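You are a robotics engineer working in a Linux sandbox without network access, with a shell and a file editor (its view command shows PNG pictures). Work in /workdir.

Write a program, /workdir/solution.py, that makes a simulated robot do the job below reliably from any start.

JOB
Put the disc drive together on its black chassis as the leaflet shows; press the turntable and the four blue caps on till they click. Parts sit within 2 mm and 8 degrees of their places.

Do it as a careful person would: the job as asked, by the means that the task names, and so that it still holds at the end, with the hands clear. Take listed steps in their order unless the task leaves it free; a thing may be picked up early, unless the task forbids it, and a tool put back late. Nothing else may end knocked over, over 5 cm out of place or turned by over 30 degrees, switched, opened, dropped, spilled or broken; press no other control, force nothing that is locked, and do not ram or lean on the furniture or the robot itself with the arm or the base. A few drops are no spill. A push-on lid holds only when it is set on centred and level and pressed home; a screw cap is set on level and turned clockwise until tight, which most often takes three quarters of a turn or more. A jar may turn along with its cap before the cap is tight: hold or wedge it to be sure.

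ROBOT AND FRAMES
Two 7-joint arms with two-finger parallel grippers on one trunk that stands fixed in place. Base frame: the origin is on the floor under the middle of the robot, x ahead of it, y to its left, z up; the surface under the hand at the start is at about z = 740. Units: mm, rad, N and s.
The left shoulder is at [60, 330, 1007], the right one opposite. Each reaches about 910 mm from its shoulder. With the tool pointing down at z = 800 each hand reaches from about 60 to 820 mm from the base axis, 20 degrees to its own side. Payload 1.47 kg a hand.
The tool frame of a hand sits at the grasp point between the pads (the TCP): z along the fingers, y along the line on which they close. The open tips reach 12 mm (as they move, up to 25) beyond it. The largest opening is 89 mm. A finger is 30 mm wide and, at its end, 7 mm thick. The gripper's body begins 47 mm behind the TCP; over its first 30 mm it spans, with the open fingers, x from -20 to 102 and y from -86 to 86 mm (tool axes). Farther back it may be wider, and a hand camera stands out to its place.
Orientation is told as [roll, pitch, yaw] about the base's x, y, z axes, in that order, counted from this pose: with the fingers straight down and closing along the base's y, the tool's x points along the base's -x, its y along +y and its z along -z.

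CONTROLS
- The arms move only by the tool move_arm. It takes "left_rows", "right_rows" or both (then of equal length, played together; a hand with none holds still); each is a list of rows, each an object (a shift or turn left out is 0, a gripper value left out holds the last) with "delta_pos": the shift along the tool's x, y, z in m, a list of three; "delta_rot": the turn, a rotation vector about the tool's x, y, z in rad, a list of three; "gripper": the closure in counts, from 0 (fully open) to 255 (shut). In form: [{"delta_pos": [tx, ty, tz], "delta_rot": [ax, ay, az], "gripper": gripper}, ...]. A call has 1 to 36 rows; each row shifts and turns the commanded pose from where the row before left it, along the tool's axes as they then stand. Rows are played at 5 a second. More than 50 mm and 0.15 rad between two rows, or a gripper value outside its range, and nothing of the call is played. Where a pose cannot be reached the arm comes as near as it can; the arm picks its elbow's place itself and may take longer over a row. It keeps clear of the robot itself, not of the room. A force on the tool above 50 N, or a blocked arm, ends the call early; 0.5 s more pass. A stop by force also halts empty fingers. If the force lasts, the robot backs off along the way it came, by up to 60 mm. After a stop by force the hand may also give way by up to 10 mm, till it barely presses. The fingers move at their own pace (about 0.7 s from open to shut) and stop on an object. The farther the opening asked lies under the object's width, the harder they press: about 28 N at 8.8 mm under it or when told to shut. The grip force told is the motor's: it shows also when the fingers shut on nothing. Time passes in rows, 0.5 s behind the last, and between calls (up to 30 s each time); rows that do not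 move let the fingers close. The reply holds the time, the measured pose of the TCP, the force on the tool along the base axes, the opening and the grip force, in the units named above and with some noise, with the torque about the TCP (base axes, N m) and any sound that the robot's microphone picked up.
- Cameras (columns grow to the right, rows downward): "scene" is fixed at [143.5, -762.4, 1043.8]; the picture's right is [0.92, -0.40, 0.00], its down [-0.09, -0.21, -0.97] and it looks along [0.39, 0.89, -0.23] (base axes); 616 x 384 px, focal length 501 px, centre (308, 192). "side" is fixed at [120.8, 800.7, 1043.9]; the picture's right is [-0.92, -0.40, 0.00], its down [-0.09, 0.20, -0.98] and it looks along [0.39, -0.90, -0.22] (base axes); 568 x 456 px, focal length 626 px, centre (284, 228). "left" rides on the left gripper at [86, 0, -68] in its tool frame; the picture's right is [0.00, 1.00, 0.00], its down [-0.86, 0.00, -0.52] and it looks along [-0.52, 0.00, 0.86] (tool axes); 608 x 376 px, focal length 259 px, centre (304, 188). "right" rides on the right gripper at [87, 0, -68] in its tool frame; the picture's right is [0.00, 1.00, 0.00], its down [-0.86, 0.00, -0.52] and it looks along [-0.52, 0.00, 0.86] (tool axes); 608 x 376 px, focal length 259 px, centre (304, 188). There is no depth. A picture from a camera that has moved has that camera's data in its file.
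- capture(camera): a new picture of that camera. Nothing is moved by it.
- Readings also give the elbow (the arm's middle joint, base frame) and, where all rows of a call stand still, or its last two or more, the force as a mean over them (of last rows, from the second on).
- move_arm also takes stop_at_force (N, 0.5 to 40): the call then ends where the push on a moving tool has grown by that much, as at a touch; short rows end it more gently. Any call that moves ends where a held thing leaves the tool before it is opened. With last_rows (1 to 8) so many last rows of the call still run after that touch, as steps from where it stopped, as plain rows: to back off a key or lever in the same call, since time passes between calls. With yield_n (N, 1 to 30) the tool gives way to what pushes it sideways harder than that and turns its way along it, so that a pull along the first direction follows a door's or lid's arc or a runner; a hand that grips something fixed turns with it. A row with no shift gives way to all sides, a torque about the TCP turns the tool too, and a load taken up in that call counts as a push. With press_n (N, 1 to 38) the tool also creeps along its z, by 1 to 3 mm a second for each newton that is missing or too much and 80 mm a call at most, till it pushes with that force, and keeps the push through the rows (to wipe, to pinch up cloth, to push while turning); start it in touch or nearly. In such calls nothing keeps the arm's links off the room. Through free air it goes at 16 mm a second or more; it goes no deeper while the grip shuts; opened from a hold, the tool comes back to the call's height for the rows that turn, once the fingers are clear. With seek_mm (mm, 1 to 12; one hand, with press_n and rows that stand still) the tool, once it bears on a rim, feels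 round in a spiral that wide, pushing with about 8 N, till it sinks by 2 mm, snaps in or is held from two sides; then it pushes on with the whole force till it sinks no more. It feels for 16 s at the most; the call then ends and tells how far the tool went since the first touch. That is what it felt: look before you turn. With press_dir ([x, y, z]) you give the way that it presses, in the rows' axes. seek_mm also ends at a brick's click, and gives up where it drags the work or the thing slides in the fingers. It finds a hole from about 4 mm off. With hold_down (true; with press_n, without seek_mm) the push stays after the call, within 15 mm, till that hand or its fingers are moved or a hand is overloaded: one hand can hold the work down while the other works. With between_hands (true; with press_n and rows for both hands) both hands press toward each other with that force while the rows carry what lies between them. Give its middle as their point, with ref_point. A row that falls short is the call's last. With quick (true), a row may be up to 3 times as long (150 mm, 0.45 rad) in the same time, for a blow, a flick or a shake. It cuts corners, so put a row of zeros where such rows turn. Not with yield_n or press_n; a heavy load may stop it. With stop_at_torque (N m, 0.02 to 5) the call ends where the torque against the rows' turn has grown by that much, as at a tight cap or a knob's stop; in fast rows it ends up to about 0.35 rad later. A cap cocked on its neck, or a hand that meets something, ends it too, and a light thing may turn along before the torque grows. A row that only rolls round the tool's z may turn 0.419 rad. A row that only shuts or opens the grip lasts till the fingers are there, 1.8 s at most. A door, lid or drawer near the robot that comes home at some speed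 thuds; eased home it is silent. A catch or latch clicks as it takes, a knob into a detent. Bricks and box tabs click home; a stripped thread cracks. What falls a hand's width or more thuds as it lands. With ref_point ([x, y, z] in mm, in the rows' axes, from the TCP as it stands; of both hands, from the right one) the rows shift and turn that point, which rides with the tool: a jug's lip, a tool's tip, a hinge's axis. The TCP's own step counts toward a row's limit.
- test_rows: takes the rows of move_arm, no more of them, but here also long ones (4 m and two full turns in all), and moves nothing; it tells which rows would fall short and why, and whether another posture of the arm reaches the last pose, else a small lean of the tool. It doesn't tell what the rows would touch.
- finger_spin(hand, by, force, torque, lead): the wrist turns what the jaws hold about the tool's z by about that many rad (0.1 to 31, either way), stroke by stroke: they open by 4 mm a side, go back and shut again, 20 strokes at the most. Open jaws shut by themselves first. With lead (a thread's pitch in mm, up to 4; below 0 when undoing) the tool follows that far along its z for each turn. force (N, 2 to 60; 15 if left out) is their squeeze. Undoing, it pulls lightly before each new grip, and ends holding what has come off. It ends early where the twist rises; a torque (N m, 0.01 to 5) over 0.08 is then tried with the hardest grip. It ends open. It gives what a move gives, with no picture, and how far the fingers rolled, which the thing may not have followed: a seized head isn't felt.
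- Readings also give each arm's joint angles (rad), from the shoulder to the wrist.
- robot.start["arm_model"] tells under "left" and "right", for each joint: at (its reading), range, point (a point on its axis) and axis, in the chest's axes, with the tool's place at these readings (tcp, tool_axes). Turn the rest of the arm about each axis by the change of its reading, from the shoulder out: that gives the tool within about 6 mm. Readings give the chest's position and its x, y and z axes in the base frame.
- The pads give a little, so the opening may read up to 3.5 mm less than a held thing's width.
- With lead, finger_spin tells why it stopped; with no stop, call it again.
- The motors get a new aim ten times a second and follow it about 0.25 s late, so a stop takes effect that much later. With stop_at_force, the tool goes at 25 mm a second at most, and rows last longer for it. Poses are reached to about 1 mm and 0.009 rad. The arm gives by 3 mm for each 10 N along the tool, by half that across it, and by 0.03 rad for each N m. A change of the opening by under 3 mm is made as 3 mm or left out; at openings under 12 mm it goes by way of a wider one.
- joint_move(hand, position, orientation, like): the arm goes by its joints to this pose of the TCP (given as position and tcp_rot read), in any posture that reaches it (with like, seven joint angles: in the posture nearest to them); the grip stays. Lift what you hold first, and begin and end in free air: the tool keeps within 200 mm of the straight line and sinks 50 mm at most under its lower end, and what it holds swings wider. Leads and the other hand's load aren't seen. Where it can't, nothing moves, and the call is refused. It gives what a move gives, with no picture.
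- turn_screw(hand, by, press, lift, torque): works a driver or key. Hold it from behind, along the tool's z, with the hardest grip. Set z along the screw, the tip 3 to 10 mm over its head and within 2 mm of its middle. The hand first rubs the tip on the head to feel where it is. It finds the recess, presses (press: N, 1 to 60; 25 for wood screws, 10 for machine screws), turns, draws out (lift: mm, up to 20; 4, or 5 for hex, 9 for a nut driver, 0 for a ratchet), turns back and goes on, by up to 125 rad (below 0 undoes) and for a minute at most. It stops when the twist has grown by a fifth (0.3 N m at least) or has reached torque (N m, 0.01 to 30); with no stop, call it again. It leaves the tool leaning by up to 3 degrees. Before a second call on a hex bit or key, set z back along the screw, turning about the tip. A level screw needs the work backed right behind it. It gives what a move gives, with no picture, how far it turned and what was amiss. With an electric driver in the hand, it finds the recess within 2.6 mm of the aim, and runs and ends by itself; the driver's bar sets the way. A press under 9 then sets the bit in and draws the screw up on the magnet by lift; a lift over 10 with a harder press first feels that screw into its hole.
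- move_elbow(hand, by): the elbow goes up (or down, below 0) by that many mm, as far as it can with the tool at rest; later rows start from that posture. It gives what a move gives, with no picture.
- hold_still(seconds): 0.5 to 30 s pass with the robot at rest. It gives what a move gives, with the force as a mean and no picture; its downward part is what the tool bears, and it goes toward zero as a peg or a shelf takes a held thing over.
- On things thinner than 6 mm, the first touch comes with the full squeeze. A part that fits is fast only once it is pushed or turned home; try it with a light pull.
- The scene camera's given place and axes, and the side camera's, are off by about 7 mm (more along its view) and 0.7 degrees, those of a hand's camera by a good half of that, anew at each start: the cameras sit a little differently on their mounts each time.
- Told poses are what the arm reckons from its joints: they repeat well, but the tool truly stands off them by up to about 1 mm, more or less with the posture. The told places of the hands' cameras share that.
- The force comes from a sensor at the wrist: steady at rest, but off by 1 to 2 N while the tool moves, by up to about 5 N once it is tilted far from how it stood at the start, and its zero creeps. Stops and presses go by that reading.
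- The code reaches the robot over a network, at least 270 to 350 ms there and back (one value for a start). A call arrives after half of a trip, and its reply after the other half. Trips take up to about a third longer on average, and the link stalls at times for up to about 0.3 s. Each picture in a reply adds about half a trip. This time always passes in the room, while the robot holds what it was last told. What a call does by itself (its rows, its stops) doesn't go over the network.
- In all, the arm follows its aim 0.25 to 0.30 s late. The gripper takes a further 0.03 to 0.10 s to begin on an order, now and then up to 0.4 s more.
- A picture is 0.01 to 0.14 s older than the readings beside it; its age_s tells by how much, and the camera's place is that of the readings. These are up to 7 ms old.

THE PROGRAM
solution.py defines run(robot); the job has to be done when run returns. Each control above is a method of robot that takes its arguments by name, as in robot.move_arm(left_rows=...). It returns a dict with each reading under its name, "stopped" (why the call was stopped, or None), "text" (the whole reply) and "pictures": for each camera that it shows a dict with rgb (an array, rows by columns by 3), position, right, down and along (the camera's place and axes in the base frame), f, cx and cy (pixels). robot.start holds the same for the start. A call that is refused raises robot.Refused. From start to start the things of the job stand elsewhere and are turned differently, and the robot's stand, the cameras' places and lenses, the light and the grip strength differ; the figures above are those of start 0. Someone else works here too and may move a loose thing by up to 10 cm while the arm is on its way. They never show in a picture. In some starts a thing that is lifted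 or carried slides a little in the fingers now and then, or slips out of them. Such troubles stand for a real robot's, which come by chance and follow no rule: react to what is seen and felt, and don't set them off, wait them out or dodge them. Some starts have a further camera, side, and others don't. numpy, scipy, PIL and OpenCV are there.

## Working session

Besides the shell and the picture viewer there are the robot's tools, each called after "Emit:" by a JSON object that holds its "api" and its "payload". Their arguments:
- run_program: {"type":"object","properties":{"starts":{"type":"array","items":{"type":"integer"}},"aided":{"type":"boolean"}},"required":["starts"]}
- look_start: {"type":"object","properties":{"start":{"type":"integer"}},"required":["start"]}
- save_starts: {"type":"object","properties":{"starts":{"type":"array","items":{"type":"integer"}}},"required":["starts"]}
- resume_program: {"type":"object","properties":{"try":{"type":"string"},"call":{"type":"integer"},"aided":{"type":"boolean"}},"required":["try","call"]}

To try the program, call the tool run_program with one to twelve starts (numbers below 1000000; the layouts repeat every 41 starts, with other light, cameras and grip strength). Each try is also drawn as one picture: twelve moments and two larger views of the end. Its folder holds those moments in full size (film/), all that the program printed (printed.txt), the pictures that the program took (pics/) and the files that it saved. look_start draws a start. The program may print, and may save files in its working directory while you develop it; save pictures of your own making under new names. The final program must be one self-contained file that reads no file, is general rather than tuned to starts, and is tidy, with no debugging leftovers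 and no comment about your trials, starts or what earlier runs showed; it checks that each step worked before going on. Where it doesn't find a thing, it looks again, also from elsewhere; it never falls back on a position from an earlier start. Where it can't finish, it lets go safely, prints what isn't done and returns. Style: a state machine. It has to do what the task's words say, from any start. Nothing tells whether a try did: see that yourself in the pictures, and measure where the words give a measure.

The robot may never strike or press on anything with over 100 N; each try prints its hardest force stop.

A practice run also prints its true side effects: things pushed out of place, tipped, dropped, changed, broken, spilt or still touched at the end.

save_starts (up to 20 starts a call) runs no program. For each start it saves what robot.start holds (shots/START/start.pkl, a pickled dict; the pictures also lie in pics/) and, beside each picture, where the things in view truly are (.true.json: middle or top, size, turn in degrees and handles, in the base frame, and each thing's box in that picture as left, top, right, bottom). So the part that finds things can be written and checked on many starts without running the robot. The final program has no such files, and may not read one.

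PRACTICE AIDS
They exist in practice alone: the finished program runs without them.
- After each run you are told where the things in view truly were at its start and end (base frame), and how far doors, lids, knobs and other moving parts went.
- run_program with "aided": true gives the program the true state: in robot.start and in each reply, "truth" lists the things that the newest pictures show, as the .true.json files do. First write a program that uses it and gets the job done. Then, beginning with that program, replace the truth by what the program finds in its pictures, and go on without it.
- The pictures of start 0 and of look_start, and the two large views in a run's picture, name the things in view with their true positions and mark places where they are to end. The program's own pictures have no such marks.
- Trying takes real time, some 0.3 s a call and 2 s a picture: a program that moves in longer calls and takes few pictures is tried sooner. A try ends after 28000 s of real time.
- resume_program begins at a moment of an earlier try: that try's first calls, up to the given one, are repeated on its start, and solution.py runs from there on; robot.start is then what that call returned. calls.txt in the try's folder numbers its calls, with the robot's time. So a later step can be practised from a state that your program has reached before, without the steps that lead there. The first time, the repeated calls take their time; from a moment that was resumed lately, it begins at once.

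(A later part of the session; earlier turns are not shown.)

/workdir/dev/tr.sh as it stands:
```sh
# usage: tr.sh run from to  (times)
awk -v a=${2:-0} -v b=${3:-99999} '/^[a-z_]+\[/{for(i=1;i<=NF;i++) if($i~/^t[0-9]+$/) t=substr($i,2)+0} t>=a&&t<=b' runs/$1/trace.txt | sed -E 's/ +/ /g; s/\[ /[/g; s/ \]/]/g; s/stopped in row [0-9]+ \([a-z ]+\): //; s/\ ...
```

```bash
cd /workdir; cat src/h_plan*
```

```text
# ---------------------------------------------------------------- grasps and routes

LEANS = np.radians([0, 10, -10, 18, -20, 28, -30, 40, -40, -50, -62, -74, -82, -90, 90, 75,
                    -105, 110, 118, -120, 130, 140, -140, -152, 160, -162, 180])


@dataclass
class Grasp:
    """A way to hold a part: the tool's pose in the part's frame, which may be spun by any of spins."""
    cost: float
    width: float
    tool: np.ndarray
    spins: np.ndarray
    points: np.ndarray


@cache
def grasps_for(kind):
    """All holds that give the pads enough to grip and keep the gripper off the part, the best first."""
    count, found = kind.sides or 24, []
    spins = np.array([spun(np.eye(4), angle) for angle in np.arange(count) * 2 * np.pi / count])
    for rank, (yaw, width, low, high, length) in enumerate(kind.holds):
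        tip, points = tip_reach(width), gripper_points(width)
        anchor = np.array([*kind.handle, (low + high) / 2])
        face = lattice(np.arange(-length / 2, length / 2 + 1, 2), [0], np.arange(low, high, 0.5) - anchor[2])
        for lean, offset, depth, flip in lattice(LEANS, (0, 4, -4, 7, -7, 10, -10, 12, -12), np.arange(-3, 13, 1.5),
                                                 (0, np.pi)[:1 + (kind.sides == 1)]):
            pad = np.array([offset, 0, tip - depth])
            x, _, z = (face @ tool_axes(0, lean) + pad).T
            touched = (np.abs(x) < 14) & (z < tip - 1)
            axes = tool_axes(yaw + flip, lean)
            tool = pose(anchor - axes @ pad, axes)
            span = np.ptp(face[touched, 2]) if touched.any() else 0
            if span >= 3 and not kind.shape.hides(-1e5 * axes[:, 2], apply(tool, points) - Z).any():
                cost = (0.4 * rank + 2 * min(abs(lean), 1) + 0.04 * abs(offset) + 0.25 * max(0, 9 - span)
                        + 0.4 * max(0, 4.5 - tip + z[touched].min()) + 0.01 * abs(depth))
                found.append(Grasp(cost, width, tool, spins, points))
    return sorted(found, key=lambda grasp: grasp.cost)


def pose_costs(arm, tools, points, relief):
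    """What speaks against standing at each of these tool poses; inf where the arm can't."""
    raised = tools.copy()
    raised[:, 2, 3] += 45
    costs = np.full(len(tools), np.inf)
    able = arm.reaches(tools, 4) & arm.reaches(raised, 2) & (tools[:, 2, 2] < -0.3) & (np.abs(tools[:, 2, 1]) < 0.5)
    if able.any():
        tools = tools[able]
        tight, snug, roomy = relief.headroom(tools, points)
        costs[able] = (np.where(tight > 1.2, 0, np.inf) + 1.3 * (snug < 1.8) + 0.4 * (roomy < 2.4) + 4 * np.abs(tools[:, 2, 1])
                       + 1 + tools[:, 2, 2] + 0.3 * ~arm.reaches(tools, 25) + 0.4 * (np.abs(arm.roll_at(tools)) > 2.3)
                       + 0.02 * np.maximum(-arm.side * tools[:, 1, 3] - 200, 0))
        for shunned in arm.shunned:
            near = np.linalg.norm(tools[:, :3, 3] - shunned[:3, 3], axis=1) < 40
            costs[able] += 0.8 * near * ((tools[:, :3, :3] * shunned[:3, :3]).sum((1, 2)) > 2.75)
    return costs


def placings(arm, grasp, goals, relief):
    """The tool poses that hold the part at the goals, which are (frame, cost), in each of its spins; and their costs."""
    tools = np.concatenate([frame @ grasp.spins @ grasp.tool for frame, _ in goals])
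    return tools, np.repeat([cost for _, cost in goals], len(grasp.spins)) + pose_costs(arm, tools, grasp.points, relief)


def best_placing(arm, grasp, goals, relief):
    """The handiest of these tool poses for the arm as it stands, or None."""
    tools, costs = placings(arm, grasp, goals, relief)
    costs += 0.06 * np.abs(arm.roll_at(tools) - arm.joints[6])
    return tools[costs.argmin()] if np.isfinite(costs.min()) else None


@dataclass
class Plan:
    """With this arm, grasp the part, whose frame is taken to be start."""
    cost: float
    arm: Arm
    grasp: Grasp
    start: np.ndarray


def plan_transfer(arms, kind, start, goals, relief):
    """The cheapest plan to take the part from start to one of the goals, or None. The first arm is preferred."""
    best, limit, starts = None, np.inf, [start]
    if kind.reversible and tilt_of(start) > 1:
        starts.append(end_for_end(kind, start))
    for grasp, (rank, arm) in itertools.product(grasps_for(kind), enumerate(arms)):
        if grasp.cost >= limit or not goals:
            break
        picks, costs = placings(arm, grasp, [(frame, grasp.cost + 0.5 * rank) for frame in starts], relief)
        rolls = arm.roll_at(picks)
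        costs += 0.04 * np.abs(rolls - arm.joints[6])
        if costs.min() < limit:
            tools, further = placings(arm, grasp, goals, relief)
            costs += (further + 0.06 * np.abs(rolls[:, None] - arm.roll_at(tools))).min(1)
            if costs.min() < limit:
                limit = costs.min()
                best = Plan(limit, arm, grasp, picks[costs.argmin()] @ inverse(grasp.tool))
    return best


def tipped_goals(kind, goals, degrees):
    """The goals with the part tipped every way by these angles, and its lowest point at the goal's level."""
    return [(resting(kind.shape, frame[:3, 3], turn(Z * azimuth) @ turn(axis * angle)), cost + 2 * angle)
            for frame, cost in goals for angle in np.radians(degrees) for azimuth in np.arange(12) * np.pi / 6
            for axis in (Y, X)[:1 + bool(kind.sides)]]


def pressing_grasps(shape):
    """Ways to set the shut fingertips, flat or with one edge, on the middle of the part's top."""
    spins = grasps_for(CAPS)[0].spins
    for lean in np.radians([0, -8, -16, -24, -32, -40, 8]):
        axes, touch = tool_axes(0, lean), np.array([13 * np.sign(lean), 0, tip_reach(0)])
        yield Grasp(3 * abs(lean), 0, pose(Z * shape.high[2] - axes @ touch, axes), spins, gripper_points(0))


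def viewpoints(arm, target, spots, distance, relief, wish=None):
    """Tool poses, all turned alike, that show the target at these spots (right, down) of the picture; or []."""
    roll, lean = wish or (arm.joints[6], 0.0)
    yaws, leans, distances = lattice(swing_and_yaw(arm.aim)[1] + np.arange(24) * np.pi / 12,
                                     (0, 0.3, -0.3, -0.6, -0.85), distance * np.array([1, 1.25, 1.55, 1.9])).T
    axes = np.array([tool_axes(*angles) for angles in zip(yaws, leans)])
    sights = unit(np.c_[spots, np.ones(len(spots))]) @ arm.mount[:3, :3].T
    tools = np.tile(np.eye(4), (len(axes), len(spots), 1, 1))
    tools[..., :3, :3] = axes[:, None]
    tools[..., :3, 3] = target - (arm.mount[:3, 3] + distances[:, None, None] * sights) @ axes.swapaxes(1, 2)
    able = (arm.reaches(tools, 6) & (relief.headroom(tools, gripper_points(arm.opening))[2] > 14)).all(1)
    costs = 2 * np.abs(leans - lean) + 0.25 * np.abs(arm.roll_at(tools[:, 0]) - roll) + 3 * distances / distance
    return list(tools[np.where(able, costs, np.inf).argmin()]) if able.any() else []


def routes(arm, goal, points, relief, hub):
    """Ways to the goal on which these points of the tool stay clear: the lowest first, then round by the hub."""
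    for detour in (False, True):
        for level in (0, *max(min(arm.aim[2, 3], goal[2, 3]), 760) + np.array([15, 30, 50, 80, 120])):
            up, over = (pose((*frame[:2, 3], max(frame[2, 3], level)), frame[:3, :3]) for frame in (arm.aim, goal))
            turning = [pose((*hub[:2], max(up[2, 3], over[2, 3])), frame[:3, :3]) for frame in (up, over)] * detour
            frames = np.array(arm.way([up, *turning, over], 8)[len(arm.way([up], 8)) - 1:])
            if relief.headroom(frames, points)[2].min() > 5:
                yield [up, *turning, over, goal]
```

```bash
cd /workdir; cat src/i_job*
```

```text
# ---------------------------------------------------------------- the job

AROUND = ((-0.55, -0.1), (0, -0.5), (0.55, -0.1))
SURVEY = ((0, 85), (160, 85), (320, 85), (320, -85), (160, -85), (0, -85))
OFFSETS = ((0, 0), (-1.1, 0), (1.1, 0), (0, 1.1), (0, -1.1), (-2.2, 0), (2.2, 0))
MOST_MISHAPS, MOST_TRIES = 40, 14
TOO_HEAVY = 2.0


class Job:
    """The state machine. Each state returns the next one; one that fails leads to recover."""

    def __init__(self, robot):
        self.robot, self.arms = robot, [Arm(robot, "left"), Arm(robot, "right")]
        self.troubles = (Mishap, robot.Refused, ValueError, LookupError, cv2.error)
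        self.arm = self.bench = self.seat = self.thing = self.plan = self.held = self.grip_edges = None
        self.goals, self.to_seat, self.vacant = [], False, []
        self.mishaps = self.surveys = self.tries = self.slides = 0
        self.to_fill, self.to_inspect = list(SEATS), []

    def run(self):
        state = self.set_up
        while state and self.mishaps < MOST_MISHAPS and self.tries <= MOST_TRIES:
            try:
                state = state()
            except self.troubles as mishap:
                print(f"Trying again: {mishap}.")
                self.mishaps += 1
                state = self.recover
        self.finish()

    # ------------------------------------------------------------ getting about

    def load(self):
        """Points on the held part, lowered by as much as it may slide in the fingers."""
        if self.held is None:
            return np.zeros((0, 3))
        points = apply(self.held, self.thing.shape.hull)
        return points + np.outer(0.22 * np.abs(points[:, 0]), Z)

    def travel(self, goal, opening=None):
        arm, relief = self.arm, self.bench.relief(None if self.held is None else self.thing)
        points = np.vstack([gripper_points(arm.opening), gripper_points(arm.opening if opening is None else opening), self.load()])
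        for remedy in (None, arm.raise_elbow, arm.untangle)[np.digitize(abs(arm.joints[2]), (0.6, 1.7)):]:
            if remedy:
                remedy()
            for way in itertools.islice(routes(arm, goal, points, relief, self.bench.board[:3, 3] - 110 * X), 4):
                if arm.can_follow(way):
                    require(arm.move(*way, opening=opening), arm.reply["stopped"] or "the arm fell short")
                    return
        arm.shunned.append(goal)
        raise Mishap("the arm has no free way")

    def park(self):
        self.travel(pose((400, 470 * self.arm.side, 1010), tool_axes(self.arm.side * 1.9)))

    def use(self, arm):
        """Makes this the working arm, once the other one is out of its way."""
        if arm is not self.arm:
            self.arm = self.arms[arm is self.arms[0]]
            self.park()
            self.arm = arm

    def look_at(self, target, spots, distance, wish=None):
        tools = viewpoints(self.arm, target, spots, distance, self.bench.relief(), wish)
        if tools and np.linalg.norm((tools[-1] - self.arm.aim)[:3, 3]) < np.linalg.norm((tools[0] - self.arm.aim)[:3, 3]):
            tools.reverse()
        views = []
        for tool in tools:
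            self.travel(tool, max(self.arm.opening, 60))
            views.append(self.arm.look())
        return views

    def look_around(self, target, distance):
        for arm in sorted(self.arms, key=lambda arm: np.linalg.norm(target - arm.shoulder) - 130 * (arm is self.arm)):
            self.use(arm)
            if views := self.look_at(target, AROUND, distance):
                return views
        raise Mishap("no camera can get a close look")

    # ------------------------------------------------------------ holding

    def holding(self):
        return self.held is not None and not self.arm.emptied and self.arm.opening > max(self.plan.grasp.width - 5, 1.5)

    def in_hand(self, view):
        """The held part's frame in the tool's; the pads leave it little play but along and about their faces."""
        held, across = self.held.copy(), view.tool[:3, 1]
        held[1, 3] -= apply(held, (*self.thing.kinds[0].handle, 6))[1]
        along = unit(np.cross(across, Z))
        found = refine(self.thing.shape, view.tool @ held, [view], (1, 0.1, 0.2, 0.005, 0.02, 0.01),
                       axes=np.array([along, across, np.cross(along, across)]).T)
        return inverse(view.tool) @ found

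    def carry(self, frame, height):
        """Brings the held part over this frame, higher by as much as it may slide."""
        clear = height + 7 + 0.22 * np.abs(self.load()[:, 0]).max()
        self.travel(shifted(frame, Z * clear) @ inverse(self.held))
        require(self.holding(), "the part slipped out")

    def let_go(self, frame=None):
        self.thing.frame = self.arm.tool @ self.held if frame is None else frame
        self.held = None
        self.arm.grip(self.plan.grasp.width + RELEASE)
        self.arm.rise(30, row_shift=10)

    def put_down_here(self):
        self.arm.rise(TABLE - self.arm.tool[2, 3], row_shift=4, stop_at_force=5)
        self.let_go()

    def well_placed(self, offset):
        """Whether the part sits. Nothing guides the sled along its rails, so it is first held to a closer limit there."""
        free_to_slide = self.seat.kind is SLEDS and self.seat in self.to_fill
        return sits(self.seat, offset) and not (free_to_slide and abs(offset[0, 3]) > 0.7 + 0.25 * self.tries)

    # ------------------------------------------------------------ states: finding

    def set_up(self):
        """Finds the board and the chassis roughly. A second look is taken with the hands turned."""
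        for arm in self.arms * bool(self.mishaps):
            arm.move(spun(arm.aim, 0.6 * arm.side * (-1) ** (self.mishaps // 3)), opening=WIDEST)
        scene = self.robot.capture(camera="scene")["pictures"]["scene"]
        views = [View(scene, board_colour(scene), pose(scene["position"], camera_axes(scene)))]
        self.bench = Bench(Chart(views + [arm.look() for arm in self.arms]))
        return self.calibrate

    def calibrate(self):
        for arm in [arm for arm in self.arms if not arm.calibrated]:
            self.use(arm)
            middle = self.bench.chassis[:3, 3] + 10 * Z
            views = self.look_at(middle, ((-0.3, -0.1), (0.3, -0.25)), 200, (-1.9, 0))
            views += self.look_at(middle, ((0, -0.1),), 200, (-0.6, -0.3))
            require(len(views) > 1, "the chassis is out of reach")
            self.bench.chassis = arm.calibrate(views, self.bench.chassis)
        return self.survey

    def survey(self):
        """Looks over the whole board, from other viewpoints each time."""
        views, variant = [], self.surveys % 3
        self.surveys += 1
        for arm in sorted(self.arms, key=lambda arm: arm is not self.arm):
            self.use(arm)
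            for x, y in SURVEY[::-arm.side]:
                target = apply(self.bench.board, np.array([-x * arm.side, y, 0]) * (1, 1.12, 0.9)[variant])
                views += self.look_at(target, ((0, -0.2),), (240, 255, 225)[variant], (-1.9 + 0.4 * variant, -0.3))
        self.bench.take_stock(views)
        return self.choose

    def choose(self):
        if self.to_inspect:
            return self.inspect
        self.seat = next((seat for seat in SEATS if seat not in self.bench.built), None)
        if self.seat is None:
            return None
        found = [thing for thing in self.bench.things if self.seat.kind in thing.kinds
                 and all(np.linalg.norm(thing.middle - place) > 12 for place in self.vacant)]
        if not found:
            return self.search
        found.sort(key=lambda thing: np.linalg.norm(thing.middle - self.arm.shoulder) + 1000 * (thing.kinds[0] is not self.seat.kind)
                   - 1000 * self.bench.on_drive(thing.middle))
        self.thing = found[self.tries // 5 % len(found)]
        return self.examine

    def search(self):
        """Looks for a part that has fallen on the drive."""
        self.vacant.clear()
        require(self.seat.kind is not DECKS and self.thing, f"no {self.seat.kind.name} is in sight")
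        views = self.look_around(self.bench.chassis[:3, 3] + 20 * Z, 190)
        self.bench.follow_drive(views)
        self.bench.search_drive(self.seat.kind, views, self.thing.middle)
        return self.choose

    def examine(self):
        """Takes a close look at the thing: is it the right part, how does it lie, and does it sit in its seat?"""
        bench, seat, thing = self.bench, self.seat, self.thing
        place = thing.middle
        views = self.look_around(place, (200 if seat.kind is DECKS else 145) + 12 * (self.mishaps % 3))
        target = bench.frame_of(seat)
        if bench.on_drive(place):
            target = bench.locate(seat, views, [(thing.shape, thing.frame)])
        if not (bench.confirm(seat, thing, target, views) or bench.recognise(thing, views)):
            self.vacant.append(place)
            raise Mishap(f"the {seat.kind.name} is not where it was")
        if thing.kinds != [seat.kind]:
            return self.choose
        if self.well_placed(inverse(target) @ thing.frame):
            if seat in self.to_fill:
                self.to_inspect = [other for other in bench.unfastened() if not bench.still_sits(other, views)]
            return self.press if seat.clicks else self.accept
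        for other in bench.things:
            if other is not thing and np.linalg.norm(other.middle - thing.middle) < 65:
                bench.recognise(other, views)
        bench.things = [other for other in bench.things if other is thing or not other.overlaps(thing)]
        return self.decide

    # ------------------------------------------------------------ states: building

    def seat_goals(self):
        """The part in its seat or, where the fingers have no room for that, well inside the seat's mouth."""
        return [(shifted(self.bench.frame_of(self.seat), Z * height), 0.15 * height)
                for height in (0, 3, 6) if height == 0 or height <= self.seat.mouth - 4]

    def resting_goals(self):
        """Lists of places to set the part down, the best first: upright, tipped so that it rocks upright, lying."""
        clearings = list(self.bench.clearings(self.thing))
        if self.seat.kind is DECKS:
            return [clearings]
        return [clearings, *[tipped_goals(self.seat.kind, clearings, degrees) for degrees in ((12, 20, 28), (90,), (102, 114))]]

    def decide(self):
        """Plans to take the part straight to its seat or else, to right it or change hands, to a free place."""
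        kind, start, relief = self.seat.kind, self.thing.frame, self.bench.relief(self.thing)
        arms = sorted(self.arms, key=lambda arm: arm is not self.arm)
        self.tries += 1
        self.goals, self.to_seat = self.seat_goals(), True
        if (kind is DECKS or tilt_of(start) < 0.06) and (plan := plan_transfer(arms, kind, start, self.goals, relief)):
            self.plan = plan
            return self.pick
        for goals in self.resting_goals():
            if kind.sides:
                goals = [goal for goal in goals
                         if tilt_of(goal[0]) > 0.1 or plan_transfer(arms, kind, goal[0], self.seat_goals(), relief)]
            if plan := plan_transfer(arms, kind, start, goals, relief):
                self.plan, self.goals, self.to_seat = plan, goals, False
                return self.pick
        raise Mishap(f"the {kind.name} can't be gripped as it lies")

    def pick(self):
        arm, grasp, thing, kind = self.plan.arm, self.plan.grasp, self.thing, self.seat.kind
        self.use(arm)
        self.travel(shifted(self.plan.start @ grasp.tool, 26 * Z), grasp.width + 8)
        view, blockers, unladen = arm.look(), self.bench.solids(thing), arm.force[2]
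        frame = refine(kind.shape, slide(kind.shape, self.plan.start, [view], 3, blockers), [view],
                       (2, 2, 0.3, 0.01, 0.01, 0.02), blockers)
        require(fit_score(kind, frame, [view], blockers) > 0.3, f"the {kind.name} is not where it was")
        thing.frame, tool = frame, frame @ grasp.tool
        arm.move(shifted(tool, 16 * Z), rest=0)
        arm.move(tool, stop_at_force=6)
        if np.linalg.norm((arm.tool - tool)[:3, 3]) < 3.2:
            arm.grip(grasp.width - 9)
            self.held = inverse(arm.tool) @ frame
        if not self.holding() or arm.opening > grasp.width + 3:
            self.held = None
            arm.shunned.append(tool)
            raise Mishap(f"the fingers missed the {kind.name}")
        view = arm.look()
        self.held = self.in_hand(view)
        self.grip_edges = Outline(view, kind.shape, view.tool @ self.held)
        require(arm.rise(30, row_shift=6, rest=3) and self.holding(), f"the {kind.name} did not come up")
        if kind is not DECKS and unladen - arm.force[2] > TOO_HEAVY:
            self.put_down_here()
            raise Mishap(f"the {kind.name} holds fast to something")
        return self.insert if self.to_seat else self.set_down

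    def insert(self):
        """Lowers the part into its seat by touch; where it meets the rim it is tried again a little to the side."""
        arm, bench, seat, shape = self.arm, self.bench, self.seat, self.thing.shape
        tool = best_placing(arm, self.plan.grasp, self.goals, bench.relief(self.thing))
        require(tool is not None, "the seat is out of reach")
        spin = inverse(bench.frame_of(seat)) @ tool @ inverse(self.plan.grasp.tool)
        lift, spin[:3, 3] = spin[2, 3], 0
        self.carry(bench.frame_of(seat) @ spin, seat.mouth)
        for along, across in OFFSETS:
            view = arm.look()
            if self.grip_edges.likeness(view) < 0.55 and self.slides < 3:
                self.slides += 1
                raise Mishap(f"the {seat.kind.name} slid in the fingers")
            self.held = self.in_hand(view)
            frame = bench.locate(seat, [view], [(shape, view.tool @ self.held)]) @ spin
            goal = shifted(frame @ inverse(self.held), along * np.cross(Z, view.tool[:3, 1]) + across * view.tool[:3, 1])
            for height in (5, 2):
                require(arm.move(shifted(goal, Z * (seat.mouth + height))), "the part met something over its seat")
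            arm.move(shifted(goal, Z * (lift if lift > 1 else -3)), row_shift=1.5, stop_at_force=5)
            require(self.holding(), "the part slipped out")
            if (arm.tool - goal)[2, 3] < max(seat.mouth - 3, lift + 1):
                self.let_go(frame)
                return self.examine
            arm.move(shifted(goal, Z * (seat.mouth + 8)))
        arm.shunned.append(tool)
        self.to_inspect = bench.unfastened()
        raise Mishap(f"the {seat.kind.name} does not go in")

    def set_down(self):
        arm = self.arm
        tool = best_placing(arm, self.plan.grasp, self.goals, self.bench.relief(self.thing))
        require(tool is not None, "the free place is out of reach")
        frame = tool @ inverse(self.plan.grasp.tool)
        self.carry(frame, 5)
        arm.move(shifted(frame, -3 * Z) @ inverse(self.held), row_shift=1.5, stop_at_force=4)
        self.let_go(pose(frame[:3, 3], tipped_to(frame[:3, 2]).T @ frame[:3, :3]) if tilt_of(frame) < 0.6 else frame)
        if not self.bench.drive_in_place:
            return self.survey
        return self.choose if self.to_inspect else self.examine

    def press(self):
        """Presses the part home with the shut fingertips."""
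        frame, relief = pose((*self.thing.frame[:2, 3], self.bench.frame_of(self.seat)[2, 3])), self.bench.relief(self.thing)
        self.tries += 2
        ways = []
        for arm, grasp in itertools.product(self.arms, pressing_grasps(self.thing.shape)):
            tools, costs = placings(arm, grasp, [(frame, grasp.cost + 0.5 * (arm is not self.arm))], relief)
            costs += 0.06 * np.abs(arm.roll_at(tools) - arm.joints[6]) + 0.5 * ~arm.reaches(pose(-25 * Z) @ tools)
            ways.append((costs.min(), arm, tools[costs.argmin()]))
        cost, arm, tool = min(ways, key=lambda way: way[0])
        require(np.isfinite(cost), f"the {self.seat.kind.name} is out of reach")
        self.use(arm)
        self.travel(shifted(tool, 14 * Z), 0)
        arm.move(shifted(tool, 4 * Z))
        clicked = arm.press()
        arm.rise(20)
        if clicked:
            return self.accept
        arm.shunned.append(tool)
        return self.examine

    def accept(self):
        offset = inverse(self.bench.chassis) @ self.thing.frame
        nominal = inverse(self.bench.chassis) @ self.bench.frame_of(self.seat)
        self.bench.built[self.seat] = pose((*offset[:2, 3], nominal[2, 3]), turn(Z * bearing(offset[:3, 0])))
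        self.bench.things.remove(self.thing)
        if self.seat in self.to_fill:
            self.to_fill.remove(self.seat)
            self.tries, self.slides, self.vacant = 0, 0, []
            for arm in self.arms:
                arm.shunned.clear()
            if not self.to_fill:
                self.to_inspect = self.bench.unfastened()
        return self.choose

    def inspect(self):
        """Takes up again a part that only lies in its seat, since later steps may have shaken it."""
        self.seat = self.to_inspect.pop(0)
        self.thing = Thing([self.seat.kind], self.bench.chassis @ self.bench.built.pop(self.seat))
        self.bench.things.append(self.thing)
        return self.examine

    # ------------------------------------------------------------ states: when things go wrong, and the end

    def recover(self):
        """Sets down what is still held, to grip it anew; with an empty hand, gets clear and looks everything over."""
        if not all(arm.calibrated for arm in self.arms):
            return self.set_up
        arm = self.arm
        arm.move()
        if self.holding():
            arm.rise(15)
            relief, again = self.bench.relief(self.thing), self.goals is not None and not self.to_seat
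            clearings, *others = self.resting_goals()
            back = (self.thing.frame, 1.0 if self.bench.drive_in_place else -1.0)
            for goals in [clearings + [back], *others][again:]:
                if goals and best_placing(arm, self.plan.grasp, goals, relief) is not None:
                    self.goals, self.to_seat = goals, False
                    return self.set_down
            self.put_down_here()
        elif self.held is not None:
            self.thing.frame = arm.tool @ self.held
            self.held = None
        arm.grip(arm.opening + 12)
        arm.rise(40, row_shift=15)
        return self.survey

    def finish(self):
        with suppress(*self.troubles):
            if self.holding():
                self.put_down_here()
            if self.arm:
                self.park()
        missing = [seat.kind.name for seat in SEATS if not self.bench or seat not in self.bench.built]
        print(f"Not done: {', '.join(missing)}." if missing else "The drive is assembled.")


def run(robot):
    Job(robot).run()
```

```bash
cd /workdir; W=170 bash dev/tr.sh 018_start262 930 1120 | head -120
```

```text
examine[cap] t954 #150
 rec cap True [470.3 -379.9 747.9] tilt 87 e0.47 p0.73 TRUE cap d[-1.3 -0.1 -0.9] tilt 87
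 plan right RELAY cost 3.5 w14 lean 28 world lean -59 at [-8.9 0 26.2]
pick[cap] t965 #153
 elbow r [0.5 0 -0.8 2.5 0 0.6 -0.1] -> [0.5 0 -0.8 2.5 0 0.6 -0.1] tool [0 0.1 0.1]
 pre 0.50 [-1.7 0.8 -0]
 load cap -0.1
set_down[cap] t984 #155
Traceback (most recent call last):
 File "solution.py", line 1326, in run
 state = state()
 File "solution.py", line 1689, in <lambda>
 old=getattr(cls,name); setattr(cls,name,lambda self,*a,**k:f(old,self,*a,**k))
 ~^^^^^^^^^^^^^^^^^
 File "solution.py", line 1724, in f
 r=old(job)
 File "solution.py", line 1589, in set_down
 self.carry(frame, 5)
 ~~~~~~~~~~^^^^^^^^^^
 File "solution.py", line 1399, in carry
 self.travel(shifted(frame, Z * clear) @ inverse(self.held))
 ~~~~~~~~~~~^^^^^^^^^^^^^^^^^^^^^^^^^^^^^^^^^^^^^^^^^^^^^^^^
 File "solution.py", line 1689, in <lambda>
 old=getattr(cls,name); setattr(cls,name,lambda self,*a,**k:f(old,self,*a,**k))
 ~^^^^^^^^^^^^^^^^^
 File "solution.py", line 1785, in _travel
 def _travel(old,job,*a,**k): old(job,*a,**k); STATE['f0']=job.arm.force[2]
 ~~~^^^^^^^^^^^^
 File "solution.py", line 1347, in travel
 remedy()
 ~~~~~~^^
 File "solution.py", line 1689, in <lambda>
 old=getattr(cls,name); setattr(cls,name,lambda self,*a,**k:f(old,self,*a,**k))
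 ~^^^^^^^^^^^^^^^^^
 File "solution.py", line 1768, in _unt
 q=arm.joints; old(arm); tr(' untangle',arm.name[0],q,'->',arm.joints,arm.tool[:3,3]); BAD.append('untangled')
 ~~~^^^^^
 File "solution.py", line 1109, in untangle
 self.note(self.robot.joint_move(hand=self.name, position=[420, 250 * self.side, 1020],
 ~~~~~~~~~~~~~~~~~~~~~^^^^^^^^^^^^^^^^^^^^^^^^^^^^^^^^^^^^^^^^^^^^^^^^^^^^^^^
Refused: it found no way there; nothing moved

!! Trying again: it found no way there; nothing moved.
recover[cap] t986 #155
set_down[cap] t990 #155
Traceback (most recent call last):
 File "solution.py", line 1326, in run
 state = state()
 File "solution.py", line 1689, in <lambda>
 old=getattr(cls,name); setattr(cls,name,lambda self,*a,**k:f(old,self,*a,**k))
 ~^^^^^^^^^^^^^^^^^
 File "solution.py", line 1724, in f
 r=old(job)
 File "solution.py", line 1589, in set_down
 self.carry(frame, 5)
 ~~~~~~~~~~^^^^^^^^^^
 File "solution.py", line 1399, in carry
 self.travel(shifted(frame, Z * clear) @ inverse(self.held))
 ~~~~~~~~~~~^^^^^^^^^^^^^^^^^^^^^^^^^^^^^^^^^^^^^^^^^^^^^^^^
 File "solution.py", line 1689, in <lambda>
 old=getattr(cls,name); setattr(cls,name,lambda self,*a,**k:f(old,self,*a,**k))
 ~^^^^^^^^^^^^^^^^^
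 File "solution.py", line 1785, in _travel
 def _travel(old,job,*a,**k): old(job,*a,**k); STATE['f0']=job.arm.force[2]
 ~~~^^^^^^^^^^^^
 File "solution.py", line 1347, in travel
 remedy()
 ~~~~~~^^
 File "solution.py", line 1689, in <lambda>
 old=getattr(cls,name); setattr(cls,name,lambda self,*a,**k:f(old,self,*a,**k))
 ~^^^^^^^^^^^^^^^^^
 File "solution.py", line 1768, in _unt
 q=arm.joints; old(arm); tr(' untangle',arm.name[0],q,'->',arm.joints,arm.tool[:3,3]); BAD.append('untangled')
 ~~~^^^^^
 File "solution.py", line 1109, in untangle
 self.note(self.robot.joint_move(hand=self.name, position=[420, 250 * self.side, 1020],
 ~~~~~~~~~~~~~~~~~~~~~^^^^^^^^^^^^^^^^^^^^^^^^^^^^^^^^^^^^^^^^^^^^^^^^^^^^^^^
Refused: it found no way there; nothing moved

!! Trying again: it found no way there; nothing moved.
recover[cap] t991 #155
set_down[cap] t994 #155
Traceback (most recent call last):
 File "solution.py", line 1326, in run
 state = state()
 File "solution.py", line 1689, in <lambda>
 old=getattr(cls,name); setattr(cls,name,lambda self,*a,**k:f(old,self,*a,**k))
 ~^^^^^^^^^^^^^^^^^
 File "solution.py", line 1724, in f
 r=old(job)
 File "solution.py", line 1589, in set_down
 self.carry(frame, 5)
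 ~~~~~~~~~~^^^^^^^^^^
 File "solution.py", line 1399, in carry
 self.travel(shifted(frame, Z * clear) @ inverse(self.held))
 ~~~~~~~~~~~^^^^^^^^^^^^^^^^^^^^^^^^^^^^^^^^^^^^^^^^^^^^^^^^
 File "solution.py", line 1689, in <lambda>
 old=getattr(cls,name); setattr(cls,name,lambda self,*a,**k:f(old,self,*a,**k))
 ~^^^^^^^^^^^^^^^^^
 File "solution.py", line 1785, in _travel
 def _travel(old,job,*a,**k): old(job,*a,**k); STATE['f0']=job.arm.force[2]
 ~~~^^^^^^^^^^^^
 File "solution.py", line 1347, in travel
 remedy()
 ~~~~~~^^
 File "solution.py", line 1689, in <lambda>
```

```bash
cd /workdir; cat dev/hooks.py; cat dev/tr.sh; ls runs/018_start262; grep -c . runs/018_start262/calls.txt; cat runs/018_start262/printed.txt | cut -c1-200 | head -50
```

```text
# ================= practice hooks
import pickle, time, traceback
np.set_printoptions(linewidth=200, suppress=True, precision=1)
LOG=[]; STATE={'name':'','last':None,'calls':0}; TR=open('trace.txt','w'); BAD=[]
def tr(*a): _print(*a,file=TR,flush=True)
from builtins import print as _print
def print(*a):
    import sys
    if sys.exc_info()[0] not in (None,Mishap): tr(traceback.format_exc()); BAD.append('EXC')
    tr('!!',*a); BAD.append('%d:%s'%(_clock(),' '.join(a).replace('Trying again: ','').replace('the ','')[:44]))
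def _clock(): return max(a.reply['clock'] for a in STATE['job'].arms)
NAMES={'rubber damper':DAMPERS,'steel deck':DECKS,'spindle motor':SPINDLE_MOTORS,'feed motor':FEED_MOTORS,'laser sled':SLEDS,'small gear':SMALL_GEARS,'large gear':LARGE_GEARS,'turntable':TURNTABLES,'retaining cap':CAPS}
def _wrap(cls,name,f):
    old=getattr(cls,name); setattr(cls,name,lambda self,*a,**k:f(old,self,*a,**k))
def _true(m,views=None):
    T=[t for v in views for t in v.truth or []] if views else STATE['last'] or []
    T=[t for t in T if t['name'] in NAMES]
    if not T: return ''
    t=min(T,key=lambda t:np.linalg.norm(t['centre']-m)); return 'TRUE %s d%s tilt %s'%(NAMES[t['name']].name,t['centre']-m,t.get('tilt'))
def _snap(job):
    b=job.bench
    if not b: return {}
    return dict(seat=SEATS.index(job.seat) if job.seat else None,held=job.held,thing=job.thing and ([k.name for k in job.thing.kinds],job.thing.frame),chassis=b.chassis,board=b.board,built={SEATS.index(s):f for s,f in b.built.items()},things=[([k.name for k in t.kinds],t.frame) for t in b.things])
def _look(old,arm):
    r=arm.robot.capture(camera=arm.name); p=r['pictures'][arm.name]; v=arm.view_of(p); arm.tool=v.tool
    v.truth=STATE['last']=r.get('truth')
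    LOG.append(dict(state=STATE['name'],arm=arm.name,pic={**p,'rgb':cv2.imencode('.png',p['rgb'])[1]},tool=v.tool,aim=arm.aim,mount=arm.mount,balance=arm.balance,opening=arm.opening,truth=v.truth,clock=arm.reply['clock'],joints=arm.joints,**_snap(STATE['job'])))
    return v
_wrap(Arm,'look',_look)
def _play(old,arm,f,o=None,**k):
    ok=old(arm,f,o,**k); r=arm.reply; heard=r['text'].partition('heard')[2][:30].replace('\n',' '); miss=difference(arm.tool,f[-1])[:3]
    st=r['stopped'] or ''
    if heard or np.linalg.norm(miss)>4 and not(k and 'force on the tool changed' in st) or st and not k or np.abs(arm.force).max()>7:
        tr('    mv',arm.name[0],'t%.0f'%r['clock'],k or '','at',arm.tool[:3,3],'miss',miss,'F',arm.force,'w',arm.opening,st[:80],heard)
    return ok
_wrap(Arm,'play',_play)
def _follow(old,arm,g):
    f=arm.way(g); r=arm.robot.test_rows(**{f"{arm.name}_rows": arm.rows(f[::-(len(f)//CALL_ROWS+1)][::-1])}); ok='every row is in reach' in r
    if not ok: tr('    cannot',arm.name[0],g[-1][:3,3],'q',arm.joints,r['text'].partition('short:')[2][:150].replace('\n',' '))
    return ok
_wrap(Arm,'can_follow',_follow)
def _elbow(old,arm):
    q,t=arm.joints,arm.tool; old(arm); tr('    elbow',arm.name[0],q,'->',arm.joints,'tool',(arm.tool-t)[:3,3])
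_wrap(Arm,'raise_elbow',_elbow)
def _state(name):
    def f(old,job):
        STATE['name']=name; STATE['job']=job; s=job.seat; c=time.process_time()
        if name not in('choose','accept','decide'): tr('%s[%s]'%(name,s.kind.name if s else ''),'t%.0f'%_clock(),'#%d'%len(LOG))
        r=old(job)
        if name=='decide':
            p=job.plan; g=p.grasp.tool; tr('  plan',p.arm.name,'SEAT' if job.to_seat else 'RELAY','cost %.1f w%d lean %.0f'%(p.cost,p.grasp.width,np.degrees(np.arctan2(-g[2,0],-g[2,2]))),'world lean %.0f'%np.degrees(np.arcsin(-(p.start@g)[2,0])),'at',inverse(g)[:3,3])
        if time.process_time()-c>12: tr('  cpu %.0f'%(time.process_time()-c))
        return r
    return f
for _n in 'set_up calibrate survey choose search examine decide pick insert set_down press accept inspect recover finish'.split(): _wrap(Job,_n,_state(_n))
def _recognise(old,b,thing,views):
    ok=old(b,thing,views); k=thing.kinds[0]; B=b.solids(thing)
    tr('  rec' if thing is STATE['job'].thing else '   nb',k.name,ok,thing.middle,'tilt %.0f'%np.degrees(tilt_of(thing.frame)),'e%.2f p%.2f'%(edge_score(k.shape,thing.frame,views,B),paint_score(k,thing.frame,views,B)),_true(thing.middle,views)); return ok
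_wrap(Bench,'recognise',_recognise)
def _stock(old,b,views):
    old(b,views); T={(t['name'],tuple(t['centre'])):t for v in views for t in v.truth or [] if t['name'] in NAMES}.values()
    tr('  stock',len(b.things),'+',len(b.built),'chassis',b.chassis[:3,3])
    for th in b.things:
        t=min(T,key=lambda t:np.linalg.norm(t['centre']-th.middle),default=None)
        if t and (NAMES[t['name']] is not th.kinds[0] or np.linalg.norm(t['centre']-th.middle)>7): tr('    odd',[k.name for k in th.kinds],th.middle,_true(th.middle,views))
    for t in T:
        if all(np.linalg.norm(t['centre']-apply(f,s.middle))>12 for s,f in b.solids()): tr('    missed',t['name'],t['centre'],t.get('tilt'))
_wrap(Bench,'take_stock',_stock)
def _like(old,o,v):
    x=old(o,v); tr('    like %.2f'%x); return x
_wrap(Outline,'likeness',_like)
_fs=fit_score
def fit_score(k,f,v,b):
    x=_fs(k,f,v,b)
    if STATE['name']=='pick': tr('    pre %.2f'%x,(f-STATE['job'].plan.start)[:3,3])
    return x
_fl=fit_large
def fit_large(shape,g,*a):
    s,f=_fl(shape,g,*a)
    if shape is not DECK and (s<.45 or np.linalg.norm((f-g[0])[:2,3])>2.5): tr('    large %.2f'%s,'board' if shape is BOARD else '',(f-g[0])[:3,3])
    return s,f
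def _confirm(old,b,seat,thing,target,views):
    ok=old(b,seat,thing,target,views); STATE['quiet']=ok
    if ok: k=seat.kind; B=b.solids(thing); o=inverse(target)@thing.frame; tr('  confirmed',k.name,o[:3,3],'e%.2f p%.2f'%(edge_score(k.shape,thing.frame,views,B),paint_score(k,thing.frame,views,B)),_true(thing.middle,views))
    return ok
_wrap(Bench,'confirm',_confirm)
def _still(old,b,seat,views):
    ok=old(b,seat,views)
    if not ok: tr('    doubt',seat.kind.name)
    return ok
_wrap(Bench,'still_sits',_still)
def _unt(old,arm):
    q=arm.joints; old(arm); tr('    untangle',arm.name[0],q,'->',arm.joints,arm.tool[:3,3]); BAD.append('untangled')
_wrap(Arm,'untangle',_unt)
_sits=sits
def sits(seat,o):
    x=_sits(seat,o)
    if np.linalg.norm(o[:2,3])<15 and (not x or seat.kind is DECKS): tr('  sits',x,o[:3,3],'tilt %.1f'%np.degrees(tilt_of(o)),'yaw %.1f'%np.degrees(bearing(o[:3,0])) if seat.kind.sides else '')
    return x
def _move(old,arm,*g,**k):
    ok=old(arm,*g,**k)
    if k.get('stop_at_force') and STATE['name']!='pick' or STATE['name']=='pick' and k.get('stop_at_force') and not ok: tr('    down left',(arm.tool-g[-1])[:3,3],'stop' if not ok else '')
    return ok
_wrap(Arm,'move',_move)
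def _rise(old,arm,h,**k):
    ok=old(arm,h,**k)
    if k.get('rest')==3: tr('    load',STATE['job'].seat.kind.name,'%.1f'%(STATE['f0']-arm.force[2]))
    return ok
_wrap(Arm,'rise',_rise)
def _travel(old,job,*a,**k): old(job,*a,**k); STATE['f0']=job.arm.force[2]
_wrap(Job,'travel',_travel)
#EXTRA
_run=run
def run(robot):
    t=time.time()
    try: _run(robot)
    except Exception: tr(traceback.format_exc()); _print(traceback.format_exc()[-400:])
    finally: pickle.dump(LOG,open('log.pkl','wb')); _print('|'.join(BAD[:8]+['..']*(len(BAD)>9)+BAD[8:][-1:]),'real',round(time.time()-t),'cpu',round(time.process_time()))
# usage: tr.sh run from to  (times)
awk -v a=${2:-0} -v b=${3:-99999} '/^[a-z_]+\[/{for(i=1;i<=NF;i++) if($i~/^t[0-9]+$/) t=substr($i,2)+0} t>=a&&t<=b' runs/$1/trace.txt | sed -E 's/ +/ /g; s/\[ /[/g; s/ \]/]/g; s/stopped in row [0-9]+ \([a-z ]+\): //; s/\.([] ])/\1/g' | cut -c1-${W:-150}
calls.txt
film
film.png
log.pkl
pics
printed.txt
solution.py
trace.txt
1043
499:feed motor slid in fingers.|538:feed motor slid in fingers.|EXC|986:it found no way there; nothing moved.|EXC|991:it found no way there; nothing moved.|EXC|996:it found no way there; nothing moved
```

```bash
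cd /workdir; W=200 bash dev/tr.sh 018_start262 950 1400 | grep -v -E '^ (File|state|old|~|r=|self\.|def |remedy|q=|orient|\^|return|raise)|^Traceback|^$' | head -150
```

```text
examine[cap] t954 #150
 rec cap True [470.3 -379.9 747.9] tilt 87 e0.47 p0.73 TRUE cap d[-1.3 -0.1 -0.9] tilt 87
 plan right RELAY cost 3.5 w14 lean 28 world lean -59 at [-8.9 0 26.2]
pick[cap] t965 #153
 elbow r [0.5 0 -0.8 2.5 0 0.6 -0.1] -> [0.5 0 -0.8 2.5 0 0.6 -0.1] tool [0 0.1 0.1]
 pre 0.50 [-1.7 0.8 -0]
 load cap -0.1
set_down[cap] t984 #155
Refused: it found no way there; nothing moved
!! Trying again: it found no way there; nothing moved.
recover[cap] t986 #155
set_down[cap] t990 #155
Refused: it found no way there; nothing moved
!! Trying again: it found no way there; nothing moved.
recover[cap] t991 #155
set_down[cap] t994 #155
Refused: it found no way there; nothing moved
!! Trying again: it found no way there; nothing moved.
recover[cap] t996 #155
set_down[cap] t999 #155
Refused: it found no way there; nothing moved
!! Trying again: it found no way there; nothing moved.
recover[cap] t1001 #155
set_down[cap] t1004 #155
Refused: it found no way there; nothing moved
!! Trying again: it found no way there; nothing moved.
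recover[cap] t1006 #155
set_down[cap] t1009 #155
Refused: it found no way there; nothing moved
!! Trying again: it found no way there; nothing moved.
recover[cap] t1010 #155
set_down[cap] t1014 #155
Refused: it found no way there; nothing moved
!! Trying again: it found no way there; nothing moved.
recover[cap] t1015 #155
set_down[cap] t1018 #155
Refused: it found no way there; nothing moved
!! Trying again: it found no way there; nothing moved.
recover[cap] t1020 #155
set_down[cap] t1023 #155
Refused: it found no way there; nothing moved
!! Trying again: it found no way there; nothing moved.
recover[cap] t1025 #155
set_down[cap] t1028 #155
Refused: it found no way there; nothing moved
!! Trying again: it found no way there; nothing moved.
recover[cap] t1030 #155
set_down[cap] t1033 #155
Refused: it found no way there; nothing moved
!! Trying again: it found no way there; nothing moved.
recover[cap] t1035 #155
set_down[cap] t1038 #155
Refused: it found no way there; nothing moved
!! Trying again: it found no way there; nothing moved.
recover[cap] t1039 #155
set_down[cap] t1042 #155
Refused: it found no way there; nothing moved
!! Trying again: it found no way there; nothing moved.
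recover[cap] t1044 #155
set_down[cap] t1047 #155
Refused: it found no way there; nothing moved
!! Trying again: it found no way there; nothing moved.
recover[cap] t1049 #155
set_down[cap] t1052 #155
Refused: it found no way there; nothing moved
!! Trying again: it found no way there; nothing moved.
recover[cap] t1054 #155
set_down[cap] t1057 #155
Refused: it found no way there; nothing moved
!! Trying again: it found no way there; nothing moved.
recover[cap] t1058 #155
set_down[cap] t1062 #155
Refused: it found no way there; nothing moved
!! Trying again: it found no way there; nothing moved.
recover[cap] t1063 #155
set_down[cap] t1066 #155
Refused: it found no way there; nothing moved
!! Trying again: it found no way there; nothing moved.
recover[cap] t1068 #155
set_down[cap] t1071 #155
Refused: it found no way there; nothing moved
!! Trying again: it found no way there; nothing moved.
recover[cap] t1073 #155
set_down[cap] t1076 #155
Refused: it found no way there; nothing moved
!! Trying again: it found no way there; nothing moved.
recover[cap] t1078 #155
set_down[cap] t1081 #155
Refused: it found no way there; nothing moved
!! Trying again: it found no way there; nothing moved.
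recover[cap] t1083 #155
set_down[cap] t1086 #155
Refused: it found no way there; nothing moved
!! Trying again: it found no way there; nothing moved.
recover[cap] t1088 #155
set_down[cap] t1091 #155
Refused: it found no way there; nothing moved
!! Trying again: it found no way there; nothing moved.
recover[cap] t1092 #155
set_down[cap] t1095 #155
Refused: it found no way there; nothing moved
!! Trying again: it found no way there; nothing moved.
recover[cap] t1097 #155
set_down[cap] t1100 #155
Refused: it found no way there; nothing moved
!! Trying again: it found no way there; nothing moved.
recover[cap] t1102 #155
set_down[cap] t1105 #155
Refused: it found no way there; nothing moved
!! Trying again: it found no way there; nothing moved.
recover[cap] t1107 #155
set_down[cap] t1110 #155
Refused: it found no way there; nothing moved
!! Trying again: it found no way there; nothing moved.
recover[cap] t1112 #155
set_down[cap] t1115 #155
Refused: it found no way there; nothing moved
!! Trying again: it found no way there; nothing moved.
recover[cap] t1117 #155
set_down[cap] t1120 #155
Refused: it found no way there; nothing moved
!! Trying again: it found no way there; nothing moved.
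recover[cap] t1122 #155
set_down[cap] t1125 #155
Refused: it found no way there; nothing moved
!! Trying again: it found no way there; nothing moved.
recover[cap] t1126 #155
set_down[cap] t1130 #155
Refused: it found no way there; nothing moved
!! Trying again: it found no way there; nothing moved.
recover[cap] t1131 #155
 mv r t1134 at [455.5 -378.5 1427] miss [-1.5 0.5 -7.4] F [-0.4 -1.4 1.1] w 13.2 
set_down[cap] t1134 #155
 elbow r [0.4 0.3 -1.6 0.4 -2.1 -1.6 2.9] -> [0.4 0.3 -1.6 0.4 -2.1 -1.6 2.9] tool [-0.1 -0.5 0.2]
 down left [-1.5 -1.8 5.5] stop
examine[cap] t1149 #155
 elbow r [0.8 1.1 -0.9 1.1 -2.3 -1.3 2.1] -> [0.7 1 -0.6 1.1 -2.6 -1.2 2.2] tool [0.7 0 -0.3]
 elbow r [0.9 0.8 -0.7 1.5 -2.6 -1 2.5] -> [0.8 0.8 -0.5 1.5 -2.7 -1 2.6] tool [0.2 0.2 0.1]
 elbow r [0.8 0.7 -0.6 1.6 -2.7 -1 2.4] -> [0.7 0.7 -0.5 1.6 -2.8 -1 2.5] tool [0.6 0.5 0]
 rec cap True [542.3 -110.1 754.4] tilt 0 e0.49 p0.75 TRUE cap d[-0.3 0.1 -0.4] tilt 0
 plan right SEAT cost 0.9 w14 lean -0 world lean -0 at [4 0 28.4]
pick[cap] t1162 #158
 pre 0.57 [-0.1 -0.6 -0]
 load cap -0.1
insert[cap] t1174 #160
 cannot r [721.8 -107.6 814.8] q [0.7 1 -0.5 1.2 -2.7 -1.1 2] row 3, 4, 5, 6 (row 3: the arm is stretched; short by 24.0 mm and 0.017 rad; another posture of the arm reaches the last pose)
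 cannot r [721.8 -107.6 814.8] q [0.7 1 -0.5 1.2 -2.7 -1.1 2] row 3, 4, 5, 6 (row 3: the arm is stretched; short by 27.0 mm and 0.017 rad; another posture of the arm reaches the last pose)
 cannot r [721.8 -107.6 814.8] q [0.7 1 -0.5 1.2 -2.7 -1.1 2] row 4, 5, 6, 7 (row 4: the arm is stretched; short by 30.0 mm and 0.017 rad; another posture of the arm reaches the last pose)
 cannot r [721.8 -107.6 814.8] q [0.7 1 -0.5 1.2 -2.7 -1.1 2] row 4, 5, 6, 7 (row 4: the arm is stretched; short by 36.0 mm and 0.017 rad; another posture of the arm reaches the last pose)
 elbow r [0.7 1 -0.5 1.2 -2.7 -1.1 2] -> [0.5 0.9 -0.2 1.1 -2.9 -1.1 2.2] tool [0.2 0.1 0.3]
```

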